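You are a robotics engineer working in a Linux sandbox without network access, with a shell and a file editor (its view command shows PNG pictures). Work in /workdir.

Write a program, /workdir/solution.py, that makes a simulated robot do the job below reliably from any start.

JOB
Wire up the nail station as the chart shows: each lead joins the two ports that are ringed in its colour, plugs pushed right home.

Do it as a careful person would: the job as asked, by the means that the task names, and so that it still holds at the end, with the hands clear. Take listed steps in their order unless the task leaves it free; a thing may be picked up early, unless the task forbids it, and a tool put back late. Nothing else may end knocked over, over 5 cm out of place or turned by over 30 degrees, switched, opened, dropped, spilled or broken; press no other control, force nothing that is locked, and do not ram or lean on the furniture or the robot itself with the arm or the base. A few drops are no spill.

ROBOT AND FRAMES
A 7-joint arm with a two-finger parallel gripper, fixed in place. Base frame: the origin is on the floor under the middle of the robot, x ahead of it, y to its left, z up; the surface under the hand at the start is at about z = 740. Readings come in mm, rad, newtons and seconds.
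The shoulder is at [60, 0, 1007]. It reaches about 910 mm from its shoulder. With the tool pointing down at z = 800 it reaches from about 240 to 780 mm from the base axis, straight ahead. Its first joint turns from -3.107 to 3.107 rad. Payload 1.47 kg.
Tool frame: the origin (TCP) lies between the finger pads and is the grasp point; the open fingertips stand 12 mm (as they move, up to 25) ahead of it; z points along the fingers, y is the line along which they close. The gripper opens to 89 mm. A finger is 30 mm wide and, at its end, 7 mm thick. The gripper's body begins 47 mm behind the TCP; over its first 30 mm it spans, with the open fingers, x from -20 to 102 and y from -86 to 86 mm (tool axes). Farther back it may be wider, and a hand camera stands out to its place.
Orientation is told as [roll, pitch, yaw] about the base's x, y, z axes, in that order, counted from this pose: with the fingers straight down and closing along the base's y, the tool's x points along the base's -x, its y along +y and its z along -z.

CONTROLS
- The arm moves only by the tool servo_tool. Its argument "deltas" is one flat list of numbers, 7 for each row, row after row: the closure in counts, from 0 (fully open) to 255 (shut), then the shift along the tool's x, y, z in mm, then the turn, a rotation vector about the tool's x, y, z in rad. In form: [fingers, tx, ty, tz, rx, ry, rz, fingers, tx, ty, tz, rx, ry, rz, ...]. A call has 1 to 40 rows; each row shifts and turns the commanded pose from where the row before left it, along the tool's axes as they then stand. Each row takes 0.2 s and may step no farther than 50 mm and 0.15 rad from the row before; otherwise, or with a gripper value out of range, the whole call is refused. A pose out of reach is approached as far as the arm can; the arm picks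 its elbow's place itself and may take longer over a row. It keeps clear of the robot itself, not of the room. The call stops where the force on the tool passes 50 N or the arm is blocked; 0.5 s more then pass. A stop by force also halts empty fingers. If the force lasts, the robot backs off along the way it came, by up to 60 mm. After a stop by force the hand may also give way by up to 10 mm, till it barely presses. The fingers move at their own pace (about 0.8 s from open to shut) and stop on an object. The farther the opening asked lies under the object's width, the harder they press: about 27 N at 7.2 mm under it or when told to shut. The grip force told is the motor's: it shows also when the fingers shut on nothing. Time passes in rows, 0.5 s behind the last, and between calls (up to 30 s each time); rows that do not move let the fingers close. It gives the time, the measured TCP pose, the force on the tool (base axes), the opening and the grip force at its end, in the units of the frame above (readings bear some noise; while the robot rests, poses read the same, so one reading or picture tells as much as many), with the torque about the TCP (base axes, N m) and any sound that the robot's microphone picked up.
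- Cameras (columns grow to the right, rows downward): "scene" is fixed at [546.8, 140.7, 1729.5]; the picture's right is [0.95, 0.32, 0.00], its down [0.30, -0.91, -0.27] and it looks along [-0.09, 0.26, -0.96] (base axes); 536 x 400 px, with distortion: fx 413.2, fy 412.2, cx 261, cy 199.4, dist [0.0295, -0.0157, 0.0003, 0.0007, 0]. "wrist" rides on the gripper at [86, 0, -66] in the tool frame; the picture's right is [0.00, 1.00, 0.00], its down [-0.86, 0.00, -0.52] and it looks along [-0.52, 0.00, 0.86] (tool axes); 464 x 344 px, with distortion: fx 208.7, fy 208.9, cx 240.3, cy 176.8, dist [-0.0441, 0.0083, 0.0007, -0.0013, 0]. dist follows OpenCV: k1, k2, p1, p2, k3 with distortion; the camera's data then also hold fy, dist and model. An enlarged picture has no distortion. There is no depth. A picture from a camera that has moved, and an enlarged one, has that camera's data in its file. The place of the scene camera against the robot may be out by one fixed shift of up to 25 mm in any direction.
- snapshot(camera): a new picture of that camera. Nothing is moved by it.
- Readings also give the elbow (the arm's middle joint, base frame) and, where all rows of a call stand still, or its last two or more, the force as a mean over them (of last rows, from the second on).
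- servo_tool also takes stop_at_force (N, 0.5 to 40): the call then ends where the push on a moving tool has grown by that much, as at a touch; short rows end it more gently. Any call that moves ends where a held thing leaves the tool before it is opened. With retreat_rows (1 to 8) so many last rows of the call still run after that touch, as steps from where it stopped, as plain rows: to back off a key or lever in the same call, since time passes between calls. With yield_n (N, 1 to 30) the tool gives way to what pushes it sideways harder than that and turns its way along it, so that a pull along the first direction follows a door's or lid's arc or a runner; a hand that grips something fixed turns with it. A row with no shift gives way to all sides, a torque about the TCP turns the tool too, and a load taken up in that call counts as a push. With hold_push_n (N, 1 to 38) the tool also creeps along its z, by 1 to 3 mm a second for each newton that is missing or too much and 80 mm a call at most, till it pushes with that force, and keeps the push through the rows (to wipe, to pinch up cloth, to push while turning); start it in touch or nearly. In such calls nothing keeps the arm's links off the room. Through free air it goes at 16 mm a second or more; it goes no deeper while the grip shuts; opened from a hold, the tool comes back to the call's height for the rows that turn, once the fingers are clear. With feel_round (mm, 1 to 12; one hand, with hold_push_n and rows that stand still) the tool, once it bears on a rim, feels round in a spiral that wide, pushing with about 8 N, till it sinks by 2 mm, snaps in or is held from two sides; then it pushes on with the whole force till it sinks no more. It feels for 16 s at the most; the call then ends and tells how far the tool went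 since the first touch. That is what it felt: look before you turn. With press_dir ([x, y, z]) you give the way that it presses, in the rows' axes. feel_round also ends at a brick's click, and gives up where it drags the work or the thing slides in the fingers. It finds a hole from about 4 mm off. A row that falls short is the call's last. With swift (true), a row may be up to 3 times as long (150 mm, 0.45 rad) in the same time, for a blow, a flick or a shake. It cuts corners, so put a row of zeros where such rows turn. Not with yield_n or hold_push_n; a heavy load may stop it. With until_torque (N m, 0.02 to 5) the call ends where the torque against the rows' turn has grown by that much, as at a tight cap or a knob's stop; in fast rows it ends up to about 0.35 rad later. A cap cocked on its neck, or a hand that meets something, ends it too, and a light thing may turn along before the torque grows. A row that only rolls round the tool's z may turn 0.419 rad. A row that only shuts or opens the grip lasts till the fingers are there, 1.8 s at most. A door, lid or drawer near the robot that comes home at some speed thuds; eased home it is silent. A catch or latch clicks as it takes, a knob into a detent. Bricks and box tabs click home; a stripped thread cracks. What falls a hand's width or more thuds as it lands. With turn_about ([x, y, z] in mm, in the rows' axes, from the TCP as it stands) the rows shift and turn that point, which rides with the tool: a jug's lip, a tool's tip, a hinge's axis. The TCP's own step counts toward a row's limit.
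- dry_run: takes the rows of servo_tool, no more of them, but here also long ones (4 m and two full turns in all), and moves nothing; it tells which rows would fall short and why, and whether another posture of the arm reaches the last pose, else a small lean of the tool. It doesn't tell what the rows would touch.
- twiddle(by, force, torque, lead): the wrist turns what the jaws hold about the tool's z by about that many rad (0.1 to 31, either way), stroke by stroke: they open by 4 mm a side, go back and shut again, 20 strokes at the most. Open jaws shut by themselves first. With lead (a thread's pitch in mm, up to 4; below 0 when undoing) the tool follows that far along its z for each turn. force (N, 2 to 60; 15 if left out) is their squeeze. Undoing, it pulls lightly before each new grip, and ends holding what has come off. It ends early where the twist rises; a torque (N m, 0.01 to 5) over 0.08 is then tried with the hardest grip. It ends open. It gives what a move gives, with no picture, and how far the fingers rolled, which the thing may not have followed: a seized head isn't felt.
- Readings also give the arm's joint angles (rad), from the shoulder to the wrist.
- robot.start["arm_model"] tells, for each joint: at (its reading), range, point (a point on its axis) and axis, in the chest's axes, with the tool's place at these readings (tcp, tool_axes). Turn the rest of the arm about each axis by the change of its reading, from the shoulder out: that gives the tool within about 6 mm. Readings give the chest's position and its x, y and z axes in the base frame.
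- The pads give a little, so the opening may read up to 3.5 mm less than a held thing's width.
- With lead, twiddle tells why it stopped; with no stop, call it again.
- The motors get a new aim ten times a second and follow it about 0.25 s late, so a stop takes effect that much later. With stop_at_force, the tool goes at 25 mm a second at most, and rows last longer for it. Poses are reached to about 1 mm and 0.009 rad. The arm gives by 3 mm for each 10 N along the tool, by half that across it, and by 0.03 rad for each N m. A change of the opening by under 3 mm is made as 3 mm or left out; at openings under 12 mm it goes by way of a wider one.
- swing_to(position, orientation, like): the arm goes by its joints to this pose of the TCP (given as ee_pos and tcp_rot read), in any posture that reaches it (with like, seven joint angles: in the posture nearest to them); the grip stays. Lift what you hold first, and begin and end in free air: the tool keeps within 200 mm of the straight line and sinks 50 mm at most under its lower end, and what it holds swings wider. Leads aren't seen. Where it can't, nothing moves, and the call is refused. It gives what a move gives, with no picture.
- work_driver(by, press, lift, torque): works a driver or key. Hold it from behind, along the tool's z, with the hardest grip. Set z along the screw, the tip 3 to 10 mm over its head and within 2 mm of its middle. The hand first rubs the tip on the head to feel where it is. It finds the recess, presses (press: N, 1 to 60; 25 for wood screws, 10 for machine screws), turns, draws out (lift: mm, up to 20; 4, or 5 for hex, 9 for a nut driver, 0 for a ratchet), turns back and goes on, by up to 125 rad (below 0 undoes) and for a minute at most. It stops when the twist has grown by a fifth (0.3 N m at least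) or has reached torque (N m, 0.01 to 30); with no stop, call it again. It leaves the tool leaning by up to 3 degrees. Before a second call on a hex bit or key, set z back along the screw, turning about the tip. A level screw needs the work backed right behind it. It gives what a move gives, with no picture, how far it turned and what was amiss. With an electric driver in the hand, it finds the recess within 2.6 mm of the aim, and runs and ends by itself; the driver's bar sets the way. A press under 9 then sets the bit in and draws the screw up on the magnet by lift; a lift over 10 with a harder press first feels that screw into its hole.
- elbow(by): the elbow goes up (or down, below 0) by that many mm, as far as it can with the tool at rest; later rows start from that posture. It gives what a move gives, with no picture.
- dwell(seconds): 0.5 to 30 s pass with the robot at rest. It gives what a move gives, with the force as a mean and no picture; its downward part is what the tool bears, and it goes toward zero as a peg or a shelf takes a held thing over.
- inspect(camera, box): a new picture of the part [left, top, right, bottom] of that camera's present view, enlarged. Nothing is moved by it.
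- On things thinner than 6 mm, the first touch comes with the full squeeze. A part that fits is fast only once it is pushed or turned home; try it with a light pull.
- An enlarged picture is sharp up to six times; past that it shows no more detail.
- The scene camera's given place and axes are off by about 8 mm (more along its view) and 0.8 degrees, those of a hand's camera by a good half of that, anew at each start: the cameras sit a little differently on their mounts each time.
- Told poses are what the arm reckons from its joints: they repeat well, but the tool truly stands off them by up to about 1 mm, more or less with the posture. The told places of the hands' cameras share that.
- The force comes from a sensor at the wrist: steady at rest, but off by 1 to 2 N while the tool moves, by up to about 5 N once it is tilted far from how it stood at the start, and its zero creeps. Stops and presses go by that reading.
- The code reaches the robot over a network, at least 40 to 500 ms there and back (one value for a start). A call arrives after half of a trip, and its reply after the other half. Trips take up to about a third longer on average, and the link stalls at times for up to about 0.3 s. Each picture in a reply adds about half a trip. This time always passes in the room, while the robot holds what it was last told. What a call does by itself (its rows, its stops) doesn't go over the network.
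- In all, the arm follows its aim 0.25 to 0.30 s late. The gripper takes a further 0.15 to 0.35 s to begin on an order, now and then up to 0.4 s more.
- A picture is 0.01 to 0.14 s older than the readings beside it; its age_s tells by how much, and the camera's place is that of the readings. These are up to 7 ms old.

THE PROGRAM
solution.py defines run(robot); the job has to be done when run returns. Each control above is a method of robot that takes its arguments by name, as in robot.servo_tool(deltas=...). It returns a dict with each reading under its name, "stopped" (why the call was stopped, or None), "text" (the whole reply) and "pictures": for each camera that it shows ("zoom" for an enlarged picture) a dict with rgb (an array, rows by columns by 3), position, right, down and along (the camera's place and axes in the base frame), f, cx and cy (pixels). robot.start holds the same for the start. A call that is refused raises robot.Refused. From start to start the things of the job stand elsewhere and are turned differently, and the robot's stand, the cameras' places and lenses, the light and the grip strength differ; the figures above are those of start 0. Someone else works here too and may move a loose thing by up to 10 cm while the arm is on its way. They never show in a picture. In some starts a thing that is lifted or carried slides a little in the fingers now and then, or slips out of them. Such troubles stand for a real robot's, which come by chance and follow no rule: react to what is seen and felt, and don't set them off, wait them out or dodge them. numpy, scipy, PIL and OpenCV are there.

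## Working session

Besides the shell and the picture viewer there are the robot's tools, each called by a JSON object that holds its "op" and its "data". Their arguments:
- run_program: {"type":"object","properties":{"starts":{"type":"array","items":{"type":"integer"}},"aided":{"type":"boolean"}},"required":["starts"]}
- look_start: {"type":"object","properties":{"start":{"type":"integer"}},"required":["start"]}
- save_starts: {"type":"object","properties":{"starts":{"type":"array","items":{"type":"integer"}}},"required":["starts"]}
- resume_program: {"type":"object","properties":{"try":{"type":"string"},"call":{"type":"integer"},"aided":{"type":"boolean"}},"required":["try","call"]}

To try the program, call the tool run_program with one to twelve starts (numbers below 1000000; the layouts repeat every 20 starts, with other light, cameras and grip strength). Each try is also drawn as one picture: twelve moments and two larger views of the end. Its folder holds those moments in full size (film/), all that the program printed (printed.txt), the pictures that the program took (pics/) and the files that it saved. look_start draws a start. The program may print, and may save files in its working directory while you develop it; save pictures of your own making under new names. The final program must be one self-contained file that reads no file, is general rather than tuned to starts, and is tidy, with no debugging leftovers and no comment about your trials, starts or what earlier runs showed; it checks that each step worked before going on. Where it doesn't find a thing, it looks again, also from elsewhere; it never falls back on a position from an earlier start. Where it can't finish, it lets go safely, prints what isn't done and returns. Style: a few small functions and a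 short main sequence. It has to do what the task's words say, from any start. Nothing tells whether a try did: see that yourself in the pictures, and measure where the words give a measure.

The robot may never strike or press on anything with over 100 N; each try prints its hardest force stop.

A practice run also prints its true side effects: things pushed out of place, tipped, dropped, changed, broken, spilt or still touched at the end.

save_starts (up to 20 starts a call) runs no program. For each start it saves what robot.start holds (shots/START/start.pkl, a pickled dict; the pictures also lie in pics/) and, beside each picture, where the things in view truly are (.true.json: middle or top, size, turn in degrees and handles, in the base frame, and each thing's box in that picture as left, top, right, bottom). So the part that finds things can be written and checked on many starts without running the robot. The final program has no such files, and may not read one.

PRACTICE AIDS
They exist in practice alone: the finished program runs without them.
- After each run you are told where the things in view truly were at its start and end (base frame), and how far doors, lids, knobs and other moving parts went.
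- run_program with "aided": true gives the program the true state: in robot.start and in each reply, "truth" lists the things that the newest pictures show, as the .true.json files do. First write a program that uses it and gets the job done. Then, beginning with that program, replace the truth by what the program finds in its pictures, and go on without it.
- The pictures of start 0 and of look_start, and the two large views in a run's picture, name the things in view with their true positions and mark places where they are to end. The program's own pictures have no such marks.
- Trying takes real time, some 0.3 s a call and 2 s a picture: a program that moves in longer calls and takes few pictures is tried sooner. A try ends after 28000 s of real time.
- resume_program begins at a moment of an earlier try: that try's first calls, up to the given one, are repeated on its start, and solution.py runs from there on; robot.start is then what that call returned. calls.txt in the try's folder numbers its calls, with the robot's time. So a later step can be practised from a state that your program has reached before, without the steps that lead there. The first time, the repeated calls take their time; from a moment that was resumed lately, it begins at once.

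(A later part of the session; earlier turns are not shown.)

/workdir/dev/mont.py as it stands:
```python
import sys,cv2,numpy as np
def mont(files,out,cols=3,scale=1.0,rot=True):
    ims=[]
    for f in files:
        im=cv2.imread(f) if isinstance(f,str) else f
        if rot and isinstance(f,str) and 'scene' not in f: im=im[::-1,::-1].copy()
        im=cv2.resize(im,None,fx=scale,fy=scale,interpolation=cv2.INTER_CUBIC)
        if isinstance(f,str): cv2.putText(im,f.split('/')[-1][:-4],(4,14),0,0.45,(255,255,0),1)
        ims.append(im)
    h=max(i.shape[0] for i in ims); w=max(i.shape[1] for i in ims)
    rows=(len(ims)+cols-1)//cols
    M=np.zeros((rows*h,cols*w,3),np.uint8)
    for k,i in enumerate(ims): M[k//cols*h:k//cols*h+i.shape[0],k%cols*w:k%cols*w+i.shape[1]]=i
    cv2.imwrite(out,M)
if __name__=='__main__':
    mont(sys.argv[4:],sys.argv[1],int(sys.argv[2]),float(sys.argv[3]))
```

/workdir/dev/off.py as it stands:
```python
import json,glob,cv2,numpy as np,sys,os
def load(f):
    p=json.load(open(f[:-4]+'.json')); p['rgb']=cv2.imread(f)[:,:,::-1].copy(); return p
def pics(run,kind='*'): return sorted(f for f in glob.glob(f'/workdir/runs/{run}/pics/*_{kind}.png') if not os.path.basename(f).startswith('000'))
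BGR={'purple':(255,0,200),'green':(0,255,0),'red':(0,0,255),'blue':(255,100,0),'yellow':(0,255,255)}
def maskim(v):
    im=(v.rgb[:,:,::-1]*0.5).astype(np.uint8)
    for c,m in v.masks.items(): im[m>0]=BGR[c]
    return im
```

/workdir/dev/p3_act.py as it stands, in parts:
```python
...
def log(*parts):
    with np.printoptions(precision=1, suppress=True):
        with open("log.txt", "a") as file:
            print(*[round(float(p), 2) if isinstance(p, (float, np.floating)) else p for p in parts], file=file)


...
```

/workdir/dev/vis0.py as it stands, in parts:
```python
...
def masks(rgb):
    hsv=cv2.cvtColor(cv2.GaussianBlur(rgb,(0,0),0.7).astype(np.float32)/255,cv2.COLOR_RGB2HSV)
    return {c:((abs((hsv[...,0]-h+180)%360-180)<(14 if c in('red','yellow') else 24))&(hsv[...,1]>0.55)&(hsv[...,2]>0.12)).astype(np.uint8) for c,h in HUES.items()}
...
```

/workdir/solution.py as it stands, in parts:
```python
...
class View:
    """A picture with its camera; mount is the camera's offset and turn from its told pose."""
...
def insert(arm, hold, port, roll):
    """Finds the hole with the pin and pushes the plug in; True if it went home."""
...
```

```bash
cd /workdir; grep -E "MOVE|TROUBLE|set down|stopped|^down|^seats" runs/011_start21/log.txt | cut -c1-230 | sed "s/np.float64//g" | tail -n +18 | head -40
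```

```text
down 0 True [-0.3 -0.4 -0.3] [ 0.1 -0.1  0. ]
seats [('p', -4.0, -0.39), ('p', -4.0, -0.68), ('g', -4.0, -0.4), ('g', -4.0, -0.68), ('r+', -1.5, 0.82), ('r+', -1.0, 0.8), ('b+', -0.5, 0.8), ('b', 3.5, 0.84), ('y', -4.0, -0.27), ('y', -4.0, 0.08)]
MOVE green -70 try 1 t 269.3
down 0 True [ 0.3  0.1 -0.4] [ 0.  -0.1  0. ]
seats [('p', -4.0, -0.35), ('p', -4.0, -0.69), ('g+', -0.5, 0.88), ('g', -4.0, -0.66), ('r+', -1.0, 0.76), ('r+', -1.0, 0.78), ('b+', -0.5, 0.83), ('b', 1.5, 0.88), ('y', -4.0, -0.35), ('y', -4.0, 0.06)]
MOVE green -220 try 1 t 309.2
down 0 True [ 0.1  0.8 -0.4] [ 0.  -0.1  0. ]
seats [('p', -4.0, -0.33), ('p', -4.0, -0.68), ('g+', -0.5, 0.88), ('g+', -1.0, 0.84), ('r+', -1.5, 0.78), ('r+', -1.0, 0.78), ('b+', -0.5, 0.82), ('b', 6.0, 0.77), ('y', -4.0, -0.31), ('y', -4.0, 0.07)]
MOVE yellow 305 try 1 t 347.0
down 0 True [-0.6  0.   0.1] [ 0.1 -0.1 -0. ]
seats [('p', -4.0, -0.39), ('p', -4.0, -0.7), ('g+', -1.0, 0.86), ('g+', -1.5, 0.85), ('r+', -1.5, 0.81), ('r+', -2.0, 0.81), ('b+', -0.5, 0.8), ('b', 7.0, 0.74), ('y', -4.0, -0.27), ('y+', 10.0, 0.79)]
MOVE yellow 305 try 2 t 394.7
down 0 True [-0.1 -0.2 -0.7] [ 0.1 -0.2 -0. ]
seats [('p', -4.0, -0.35), ('p', -4.0, -0.69), ('g+', -0.5, 0.86), ('g+', -1.0, 0.85), ('r+', -1.5, 0.8), ('r+', -1.0, 0.8), ('b+', 0.0, 0.81), ('b', 8.5, 0.74), ('y', -4.0, -0.28), ('y', 10.5, 0.78)]
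MOVE yellow 305 try 3 t 430.0
down 0 True [ 0.6 -0.   0. ] [ 0.1 -0.2  0.1]
seats [('p', -4.0, -0.35), ('p', -4.0, -0.68), ('g+', -1.0, 0.88), ('g+', -1.0, 0.84), ('r+', -1.5, 0.76), ('r+', -1.5, 0.75), ('b+', 0.0, 0.81), ('b', 7.0, 0.77), ('y', -4.0, -0.33), ('y', 9.5, 0.77)]
MOVE purple -112 try 1 t 467.0
down 0 True [ 0.  -0.1  0.1] [0.2 0.1 0.2]
seats [('p+', 0.0, 0.86), ('p', -4.0, -0.69), ('g+', -0.5, 0.85), ('g+', -1.0, 0.81), ('r+', -1.5, 0.79), ('r+', -2.0, 0.76), ('b+', -0.5, 0.8), ('b', 9.5, 0.72), ('y', -4.0, -0.36), ('y', 13.5, 0.78)]
MOVE purple -330 try 1 t 514.4
down 0 True [ 0.2  0.2 -0.2] [ 0.1 -0.4  0.1]
seats [('p+', 0.0, 0.85), ('p+', -1.0, 0.8), ('g+', -0.5, 0.87), ('g+', -1.5, 0.83), ('r+', -1.5, 0.75), ('r+', -2.5, 0.79), ('b+', -0.5, 0.81), ('b', 10.5, 0.69), ('y', -4.0, -0.36), ('y', 13.5, 0.79)]
MOVE yellow 124 try 1 t 554.9
down 0 True [ 0.  -0.3 -0.5] [ 0.  -0.2  0.1]
  stopped: stopped in row 2: the force on the tool changed by as much as was asked; the commanded pose now lies on the row's line, as far along as the tool got [-0.1  0.5  0.5]
  stopped: stopped in row 2: the force on the tool changed by as much as was asked; the commanded pose now lies on the row's line, as far along as the tool got [-0.8  0.4  0.1]
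set down 1.0 [173.1 -32.2 -41.8]
  stopped: stopped in row 2: the force on the tool changed by as much as was asked; the commanded pose now lies on the row's line, as far along as the tool got [-0.3  0.2  0.1]
TROUBLE yellow the lead is caught
seats [('p+', -0.5, 0.88), ('p+', -1.0, 0.82), ('g+', -0.5, 0.87), ('g+', -1.5, 0.84), ('r+', -1.0, 0.78), ('r+', -1.0, 0.81), ('b+', -0.5, 0.81), ('b', 4.0, 0.85), ('y', -4.0, -0.3), ('y', 9.5, 0.8)]
MOVE blue 205 try 4 t 586.7
down 0 True [-0.   0.1  0.2] [ 0.1 -0.1  0.2]
seats [('p+', 0.0, 0.87), ('p+', -1.0, 0.83), ('g+', 0.0, 0.86), ('g+', -1.0, 0.85), ('r+', -1.0, 0.82), ('r+', -1.5, 0.81), ('b+', 0.5, 0.79), ('b', 4.5, 0.83), ('y', -4.0, -0.29), ('y', 10.5, 0.77)]
MOVE yellow 305 try 4 t 622.1
down 0 True [ 0.3 -0.2  0.2] [ 0.2 -0.1  0.2]
seats [('p+', 0.0, 0.87), ('p+', -1.0, 0.82), ('g+', -0.5, 0.88), ('g+', -1.0, 0.84), ('r+', -1.5, 0.77), ('r+', -1.5, 0.82), ('b+', -0.5, 0.83), ('b', 4.5, 0.82), ('y', -4.0, -0.29), ('y', 10.0, 0.78)]
MOVE yellow 124 try 2 t 659.1
down 0 True [-0.1 -0.1 -0.6] [ 0.1 -0.4 -0.1]
  stopped: stopped in row 2: the force on the tool changed by as much as was asked; the commanded pose now lies on the row's line, as far along as the tool got [-3.6  0.5 -0.1]
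```

View /workdir/runs/011_start21/film.png

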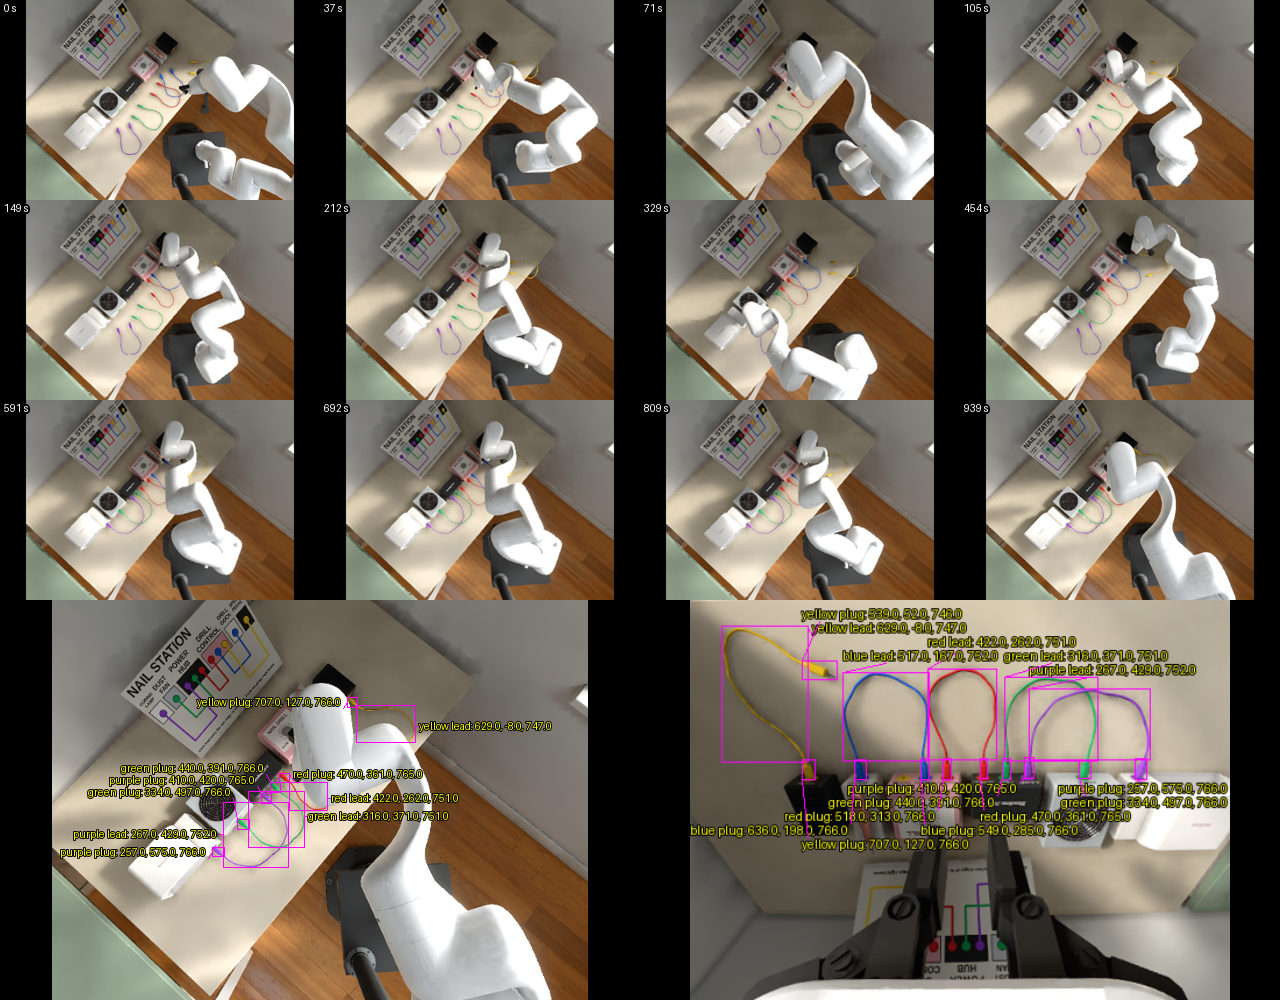

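```bash
cd /workdir && grep -v -E "^seats|^costs" runs/011_start21/log.txt | sed 's/the force on the tool changed.*got//' | awk '/MOVE yellow 124/{n=9} n>0{print; n--}' | cut -c1-150 | head -30; grep -n -B1 -A14 "MOVE blue 205 try [12]" runs/011_start21/log.txt | cut -c1-130 | grep -v -E "seats|overview"; ls runs/011_start21/pics/*zoom.png | tail -3
```

```text
MOVE yellow 124 try 1 t 554.9
hover [723.5 141.5 746.5] 40.57 0.88 moved [-9.1 10.1  0. ] -2.88
hover [727.1 144.1 746.5] 44.74 1.0 moved [3.7 2.6 0. ] 4.17
slant 0.0 -0.0 room -12.0 j7 2.25
down 0 True [ 0.  -0.3 -0.5] [ 0.  -0.2  0.1]
width 12.8 28.5
  stopped: stopped in row 2:  [-0.1  0.5  0.5]
  stopped: stopped in row 2:  [-0.8  0.4  0.1]
set down 1.0 [173.1 -32.2 -41.8]
MOVE yellow 124 try 2 t 659.1
hover [724.9 141.3 746.5] 39.4 0.87 moved [-9.3  9.   0. ] -2.55
hover [726.2 143.1 746.5] 44.73 1.0 moved [1.3 1.8 0. ] 5.33
slant 0.0 -0.0 room -10.62 j7 2.25
down 0 True [-0.1 -0.1 -0.6] [ 0.1 -0.4 -0.1]
width 12.8 28.2
  stopped: stopped in row 2:  [-3.6  0.5 -0.1]
  stopped: stopped in row 2:  [-0.9  0.8  0.2]
set down 1.0 [172.  -33.  -41.8]
MOVE yellow 124 try 3 t 758.0
hover [722.8 140.5 746.5] 40.18 0.87 moved [-11.6   7.9   0. ] -2.14
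hover [726.9 144.2 746.5] 45.41 1.0 moved [4.1 3.7 0. ] 5.22
slant 0.0 -0.0 room -12.15 j7 2.25
down 0 True [ 0.5 -0.2 -0.3] [ 0.2 -0.3  0.2]
width 12.8 27.8
  stopped: stopped in row 2:  [-2.4  0.6  0. ]
  stopped: stopped in row 2:  [-2.9  1.7  0. ]
set down 1.0 [173.1 -32.2 -41.9]
MOVE yellow 124 try 4 t 855.4
hover [723.  140.9 746.5] 40.55 0.9 moved [-11.1   8.    0. ] -3.34
hover [726.6 143.5 746.5] 44.45 1.0 moved [3.6 2.6 0. ] 3.91
40-costs [(0.2, 'b'), (0.3, 'g'), (0.3, 'g'), (0.3, 'r'), (0.5, 'y')]
41:MOVE blue 205 try 1 t 113.9
42-hover [588.8 164.6 746.5] 27.58 0.91 moved [-0.4  0.4  0. ] 0.47
43-slant 0.0 -0.0 room 63.76 j7 2.82
44-down 0 True [-0.1  0.   0.1] [ 0.3 -0.3  0.2]
45-width 13.2 28.2
46-  truth in hand [0.1 0.8 0.1] -46.0 90 [782.0, 795.0]
47-hold [-19.5  -0.   23.4] 0.0 slid [-0.2  0.8] 0.03 match 0.82 0.84 pose [576.3, 136.2, 811.5] [0.0, 0.002, 0.777]
48-ready [ 0.4  0.1 -0.2] [ 0.3 -0.1  0. ]
49-  push 2.3 gap 11.2 [ 0.1 -1.4] [-0.4 -1.8]  12.8
50-  push 3.6 gap 8.6 [ 0.1 -1.7] [ 0.2 -3.5]  12.8
51-  push 3.8 gap 5.4 [ 0.3 -1.6] [ 0.3 -3.9]  12.8
52-  push 7.2 gap 3.9 [ 0.1 -1.5] [ 1.3 -2.2]  12.8
53-  push 11.4 gap 2.7 [-0.1 -1.2] [ 2.4 -0.1]  12.8
54-  push 9.6 gap -0.9 [ 0.1 -1.5] [ 1.9 -0.8] snap 12.8
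55-  push 13.6 gap -1.1 [ 0.1 -1.4] [2.5 0.8]  12.8
--
58-costs [(-1.5, 'b'), (0.3, 'g'), (0.3, 'g'), (0.3, 'r'), (0.5, 'y')]
59:MOVE blue 205 try 2 t 155.2
60-down 0 True [-0.   0.3  0. ] [ 0.2 -0.1  0.2]
61-width 12.8 27.5
62-  push 6.2 gap 8.4 [0.1 0.1] [1.8 2.9]  12.8
63-  push 11.8 gap 8.1 [-0.1  0.2] [3.4 5.3]  13.2
64-  push 17.7 gap 8.0 [-0.2  0.3] [5.3 8.2]  13.2
65-  push 22.6 gap 7.5 [-0.2  0.1] [5.6 9.9]  13.2
66-  push 25.6 gap 6.4 [-0.3 -0.7] [ 7.  10.5]  13.2
67-  push 29.2 gap 5.0 [-0.1 -1.1] [ 7.4 11.4]  13.2
68-  push 32.4 gap 3.7 [-0.3 -1.4] [ 8.5 13.1]  13.2
69-  push 34.1 gap 1.6 [-0.1 -2.2] [ 8.8 12.3]  13.2
70-  push 28.0 gap -3.5 [-0.1 -3.6] [6.6 7.5]  13.2
71-  push 34.1 gap -3.8 [-0.1 -3.6] [8.4 9.8]  13.2
72-  push 34.8 gap -6.7 [-0.2 -4.2] [8.6 9.9]  13.2
runs/011_start21/pics/753_zoom.png
runs/011_start21/pics/754_zoom.png
runs/011_start21/pics/755_zoom.png
```

```bash
cd /workdir && python3 - <<'EOF'
import sys
sys.path.insert(0,'dev')
from off import *
from mont import mont
exec(open('solution.py').read())
zs=pics('011_start21','zoom')[-3:]
v=View(load(zs[0]))
m=maskim(v); m[(v.blank==0)&(sum(v.masks.values())==0)]=(255,255,255)
mont([zs[0],m[::-1,::-1].copy()],'v/a.png',2,1.3)
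EOF
```

```text
(no output)
```

View /workdir/v/a.png

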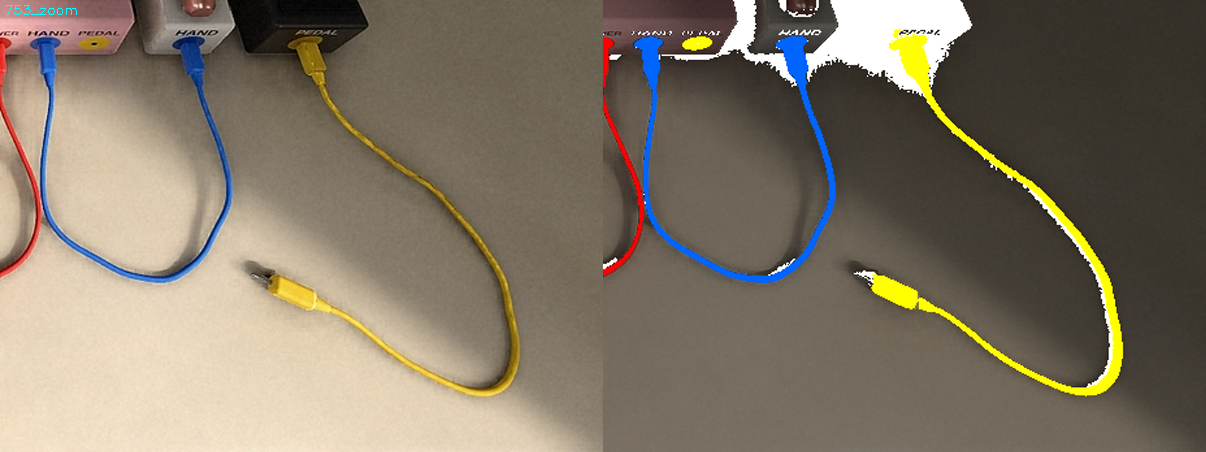

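```bash
cd /workdir && grep -E "MOVE|TROUBLE|set down|^down|^overview|^costs" runs/011_start22/log.txt | cut -c1-260 | head -24; echo; grep -E "MOVE|TROUBLE|set down|^hover|^slant" runs/011_start23/log.txt | grep -A5 "MOVE purple -3" | cut -c1-120 | head -20;  python3 - <<'EOF'
import sys
sys.path.insert(0,'dev')
from off import *
from mont import mont
zs=[f for f in pics('011_start22','zoom') if load(f)['f']<700]
zt=[f for f in pics('011_start23','zoom') if load(f)['f']<700]
mont([zs[1],zs[-2],pics('011_start22','wrist')[-1],zt[2],zt[-1]],'v/a.png',3,0.95)
EOF
```

```text
overview 0 115 10 [('b', -103, -54, -11, 0.86), ('y', -271, -74, -32, 0.86), ('b', -25, -56, -9, 0.85), ('y', -338, -113, -32, 0.84), ('p', 298, -104, -14, 0.8), ('g', 85, -105, -33, 0.8), ('p', 373, -86, -14, 0.79), ('g', 150, -66, -31, 0.76), ('r', 15, -55, 
costs [(0.3, 'g'), (0.4, 'b'), (0.8, 'y'), (1.3, 'p'), (1.3, 'y')]
MOVE green -219 try 1 t 32.9
down 0 True [-0.  -0.3 -0.4] [-0.2  0.1  0. ]
overview 0 115 9 [('y', -337, -114, -31, 0.9), ('y', -271, -74, -31, 0.9), ('b', -24, -57, -9, 0.84), ('b', -103, -54, -11, 0.81), ('p', 373, -86, -14, 0.8), ('p', 297, -105, -14, 0.8), ('g', 85, -106, -34, 0.77), ('r', 15, -56, 0, 0.65), ('r', 89, -36, 0, 0.6
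costs [(0.4, 'b'), (0.8, 'y'), (1.3, 'p'), (1.3, 'y'), (1.5, 'r')]
MOVE blue 205 try 1 t 81.1
down 0 True [ 0.1  0.3 -0.5] [ 0.1 -0.2  0.2]
overview 0 115 8 [('y', -337, -114, -30, 0.92), ('y', -271, -74, -31, 0.88), ('p', 297, -105, -15, 0.81), ('p', 372, -86, -15, 0.8), ('g', 85, -106, -31, 0.77), ('b', -14, -51, 14, 0.74), ('r', -3, -55, 11, 0.69), ('r', 89, -36, -2, 0.66)]
costs [(0.6, 'r'), (0.6, 'y'), (1.3, 'p'), (1.3, 'y'), (1.8, 'y')]
MOVE yellow 124 try 1 t 127.6
down 0 True [ 0.1 -0.6  0. ] [ 0.4 -0.  -0.1]
overview 0 115 7 [('y', -340, -116, -56, 0.92), ('p', 297, -105, -13, 0.81), ('p', 373, -86, -14, 0.8), ('g', 85, -106, -31, 0.78), ('b', -15, -51, 13, 0.73), ('r', -4, -56, 11, 0.7), ('r', 89, -36, -1, 0.67)]
costs [(0.4, 'y'), (0.6, 'r'), (1.3, 'p'), (1.9, 'p'), (3.8, 'r')]
MOVE yellow 305 try 1 t 177.1
down 0 True [-0.1  0.2  0.1] [ 0.3 -0.4  0.2]
overview 0 115 6 [('p', 297, -104, -14, 0.8), ('p', 372, -85, -15, 0.79), ('g', 85, -105, -31, 0.78), ('b', -15, -51, 12, 0.75), ('r', -3, -55, 12, 0.71), ('r', 89, -36, -2, 0.65)]
costs [(0.6, 'r'), (1.3, 'p'), (1.9, 'p'), (3.7, 'r'), (4.6, 'b')]
MOVE red -28 try 1 t 232.3
down 0 True [0.  0.4 0.1] [ 0.8 -0.6  0.3]
overview 0 115 5 [('p', 297, -104, -14, 0.79), ('p', 373, -86, -14, 0.79), ('g', 10, -137, -73, 0.77), ('b', -14, -50, 18, 0.72), ('r', -3, -56, 17, 0.71)]
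costs [(0.6, 'g'), (0.7, 'p'), (1.3, 'p'), (1.9, 'p'), (2.4, 'p')]
MOVE green -70 try 1 t 273.7
down 0 True [ 0.5  0.1 -0.3] [ 0.6 -0.2  0.1]

MOVE purple -329 try 1 t 426.7
hover [191.3 524.  746.5] 116.03 0.86 moved [ 0.2 -0.6  0. ] -0.5
slant 0.0 0.0 room 344.7 j7 2.07
set down 0.9 [-0.2  0.3 -0.1]
TROUBLE purple the wrist cannot turn the plug to its port
MOVE yellow 124 try 2 t 457.2
--
MOVE purple -329 try 2 t 559.6
hover [266.4 533.9 746.5] 90.51 0.88 moved [-0.  -0.4  0. ] -0.47
slant 0.0 0.0 room 87.97 j7 2.42
set down 0.8 [0.1 0.6 0.3]
TROUBLE purple the wrist cannot turn the plug to its port
MOVE blue 82 try 2 t 588.4
--
MOVE purple -329 try 3 t 757.0
hover [235.1 557.9 746.5] 98.36 0.87 moved [ 0.3 -0.3  0. ] -0.67
slant 0.0 0.0 room 106.09 j7 2.34
set down 1.0 [ 0.2 -0.3  0.2]
TROUBLE purple the wrist cannot turn the plug to its port
MOVE blue 82 try 6 t 785.5
```

View /workdir/v/a.png

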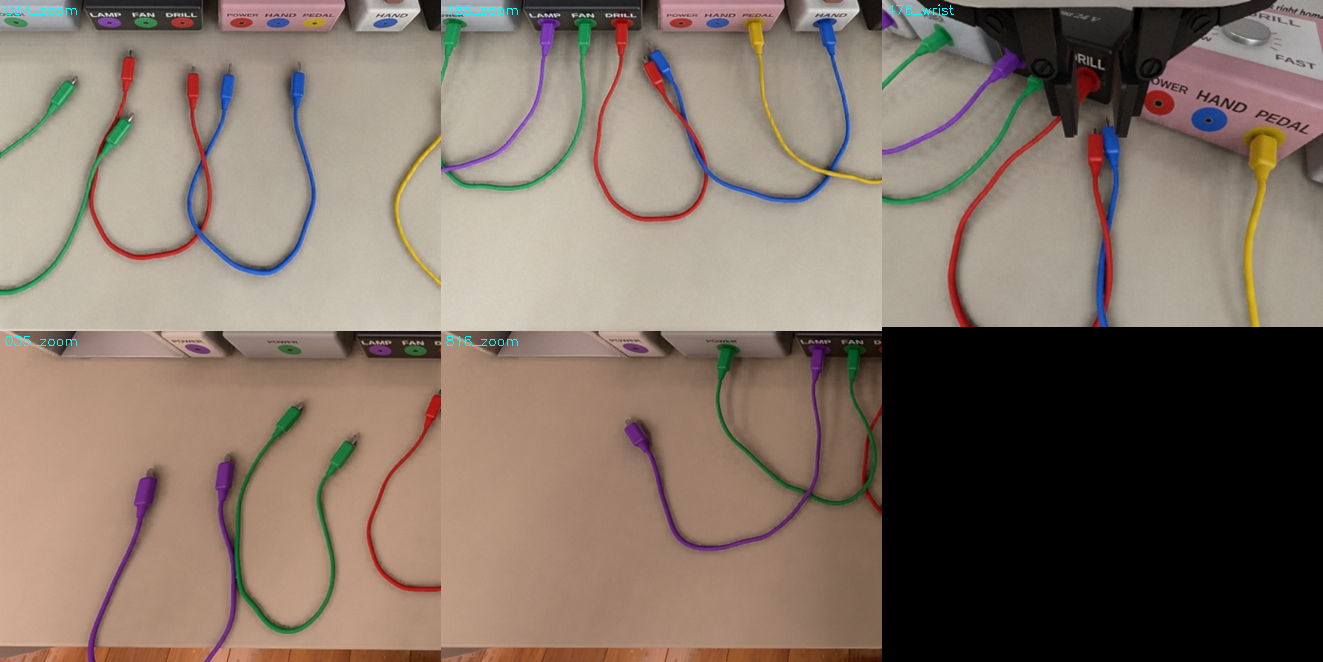

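```bash
cd /workdir && cat > dev/anom.py <<'EOF'
import re,sys,glob,numpy as np
for f in sorted(sum([glob.glob(f'/workdir/runs/{a}*/log.txt') for a in sys.argv[1:]],[])):
    name=f.split('/')[-2]; mv=''; peak=[]; last=0
    for l in open(f):
        if l.startswith('MOVE'): mv=l.strip(); last=0
        m=re.search(r'truth in hand \[(.*?)\] (\S+) (\S+)',l)
        if m:
            d=np.array(m.group(1).split(),float)
            if np.abs(d).max()>2.0 or abs(float(m.group(3))-90)>4: print(name,mv,l.strip())
        m=re.search(r'hover .* moved \[(.*?)\] (\S+)',l)
        if m and (np.abs(np.array(m.group(1).split(),float)).max()>5 or abs(float(m.group(2)))>10) and 'try 1' in mv: print(name,mv,l.strip())
        m=re.search(r'push (\S+) gap',l)
        if m:
            if 'snap' in l: peak.append(round(max(last,float(m.group(1)))))
            last=float(m.group(1))
    print(name,'snap forces',peak)
EOF
python3 dev/anom.py 011; python3 dev/mont.py v/a.png 3 0.9 $(ls runs/011_start25/pics/*zoom.png | tail -3)
```

```text
011_start21 MOVE yellow 305 try 1 t 347.0 truth in hand [-2.6  0.6  0.5] -45.0 90 [781.0, 794.0]
011_start21 MOVE yellow 124 try 1 t 554.9 hover [723.5 141.5 746.5] 40.57 0.88 moved [-9.1 10.1  0. ] -2.88
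011_start21 snap forces [19, 19, 11, 11, 14, 10, 34, 10, 17]
011_start22 snap forces [15, 18, 26, 24, 11, 13, 20, 12]
011_start23 MOVE blue 205 try 1 t 119.0 truth in hand [-2.2 -0.1 -0.3] -45.0 90 [781.0, 794.0]
011_start23 MOVE yellow 124 try 1 t 286.6 truth in hand [-2.3  0.2 -0.3] -45.0 90 [781.0, 794.0]
011_start23 snap forces [8, 26, 14, 15, 12, 20, 20, 15, 12]
011_start24 MOVE blue 205 try 1 t 36.8 truth in hand [-2.1  1.  -0.8] -45.0 89 [781.0, 795.0]
011_start24 snap forces [11, 15, 18, 20, 17, 22, 18, 9, 9, 11]
011_start25 snap forces [26, 14, 10, 13, 10, 9, 17, 12, 15, 20]
011_start26 snap forces [16, 20, 13, 16, 8, 14, 11, 8, 20, 17]
```

View /workdir/v/a.png

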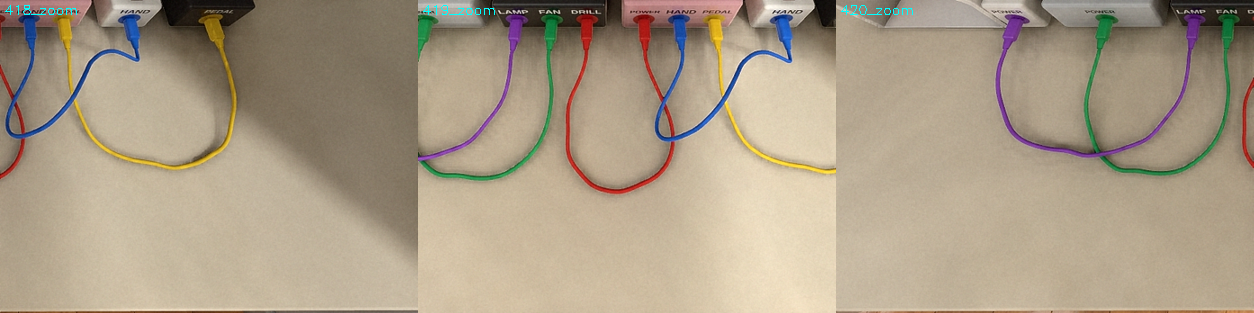

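```bash
cd /workdir && grep -E "MOVE|TROUBLE|set down|^down|stopped" runs/011_start25/log.txt | cut -c1-100 | paste - - | head -14; python3 - <<'EOF'
import sys
sys.path.insert(0,'dev')
from off import *
from mont import mont
zs=[f for f in pics('011_start25','zoom') if load(f)['f']<700]
mont(zs[0::3][-12:],'v/a.png',6,0.55)
EOF
```

```text
MOVE blue 206 try 1 t 30.8	down 0 True [-0.  -0.   0.2] [0.1 0.  0.3]
MOVE blue 82 try 1 t 74.0	down 0 True [0.3 0.  0.1] [0.1 0.1 0.1]
MOVE red 40 try 1 t 115.9	down 0 True [ 0.5 -0.9  0.3] [ 0.1 -0.1  0.6]
MOVE green -70 try 1 t 152.0	down 0 True [0.3 0.4 0.4] [0.  0.1 0.5]
MOVE green -219 try 1 t 192.7	down 0 True [ 0.6 -0.2  0.1] [0.2 0.2 0.3]
MOVE red -28 try 1 t 237.5	down 0 True [0.1 0.3 0.6] [0.3 0.  0.3]
MOVE yellow 306 try 1 t 273.1	down 0 True [ 0.4 -0.5 -0.8] [ 0.5 -0.1  0.3]
MOVE yellow 306 try 2 t 330.0	down 0 True [0.5 0.1 0.1] [ 0.3 -0.2  0.2]
MOVE yellow 124 try 1 t 358.3	down 0 True [ 0.1  0.4 -1. ] [0.3 0.  0.1]
MOVE purple -112 try 1 t 402.3	down 0 True [ 0.6 -0.3  0. ] [ 0.6 -0.1  0.2]
MOVE purple -329 try 1 t 447.7	down 0 True [-0.1 -0.3  0.4] [ 0.6 -0.1  0.3]
set down 0.8 [ 0.3 -0.2 -0.5]	TROUBLE purple the wrist cannot turn the plug to its port
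MOVE purple -329 try 2 t 476.8	down 0 True [-0.1  0.5 -0.5] [ 0.5 -0.1  0.3]
```

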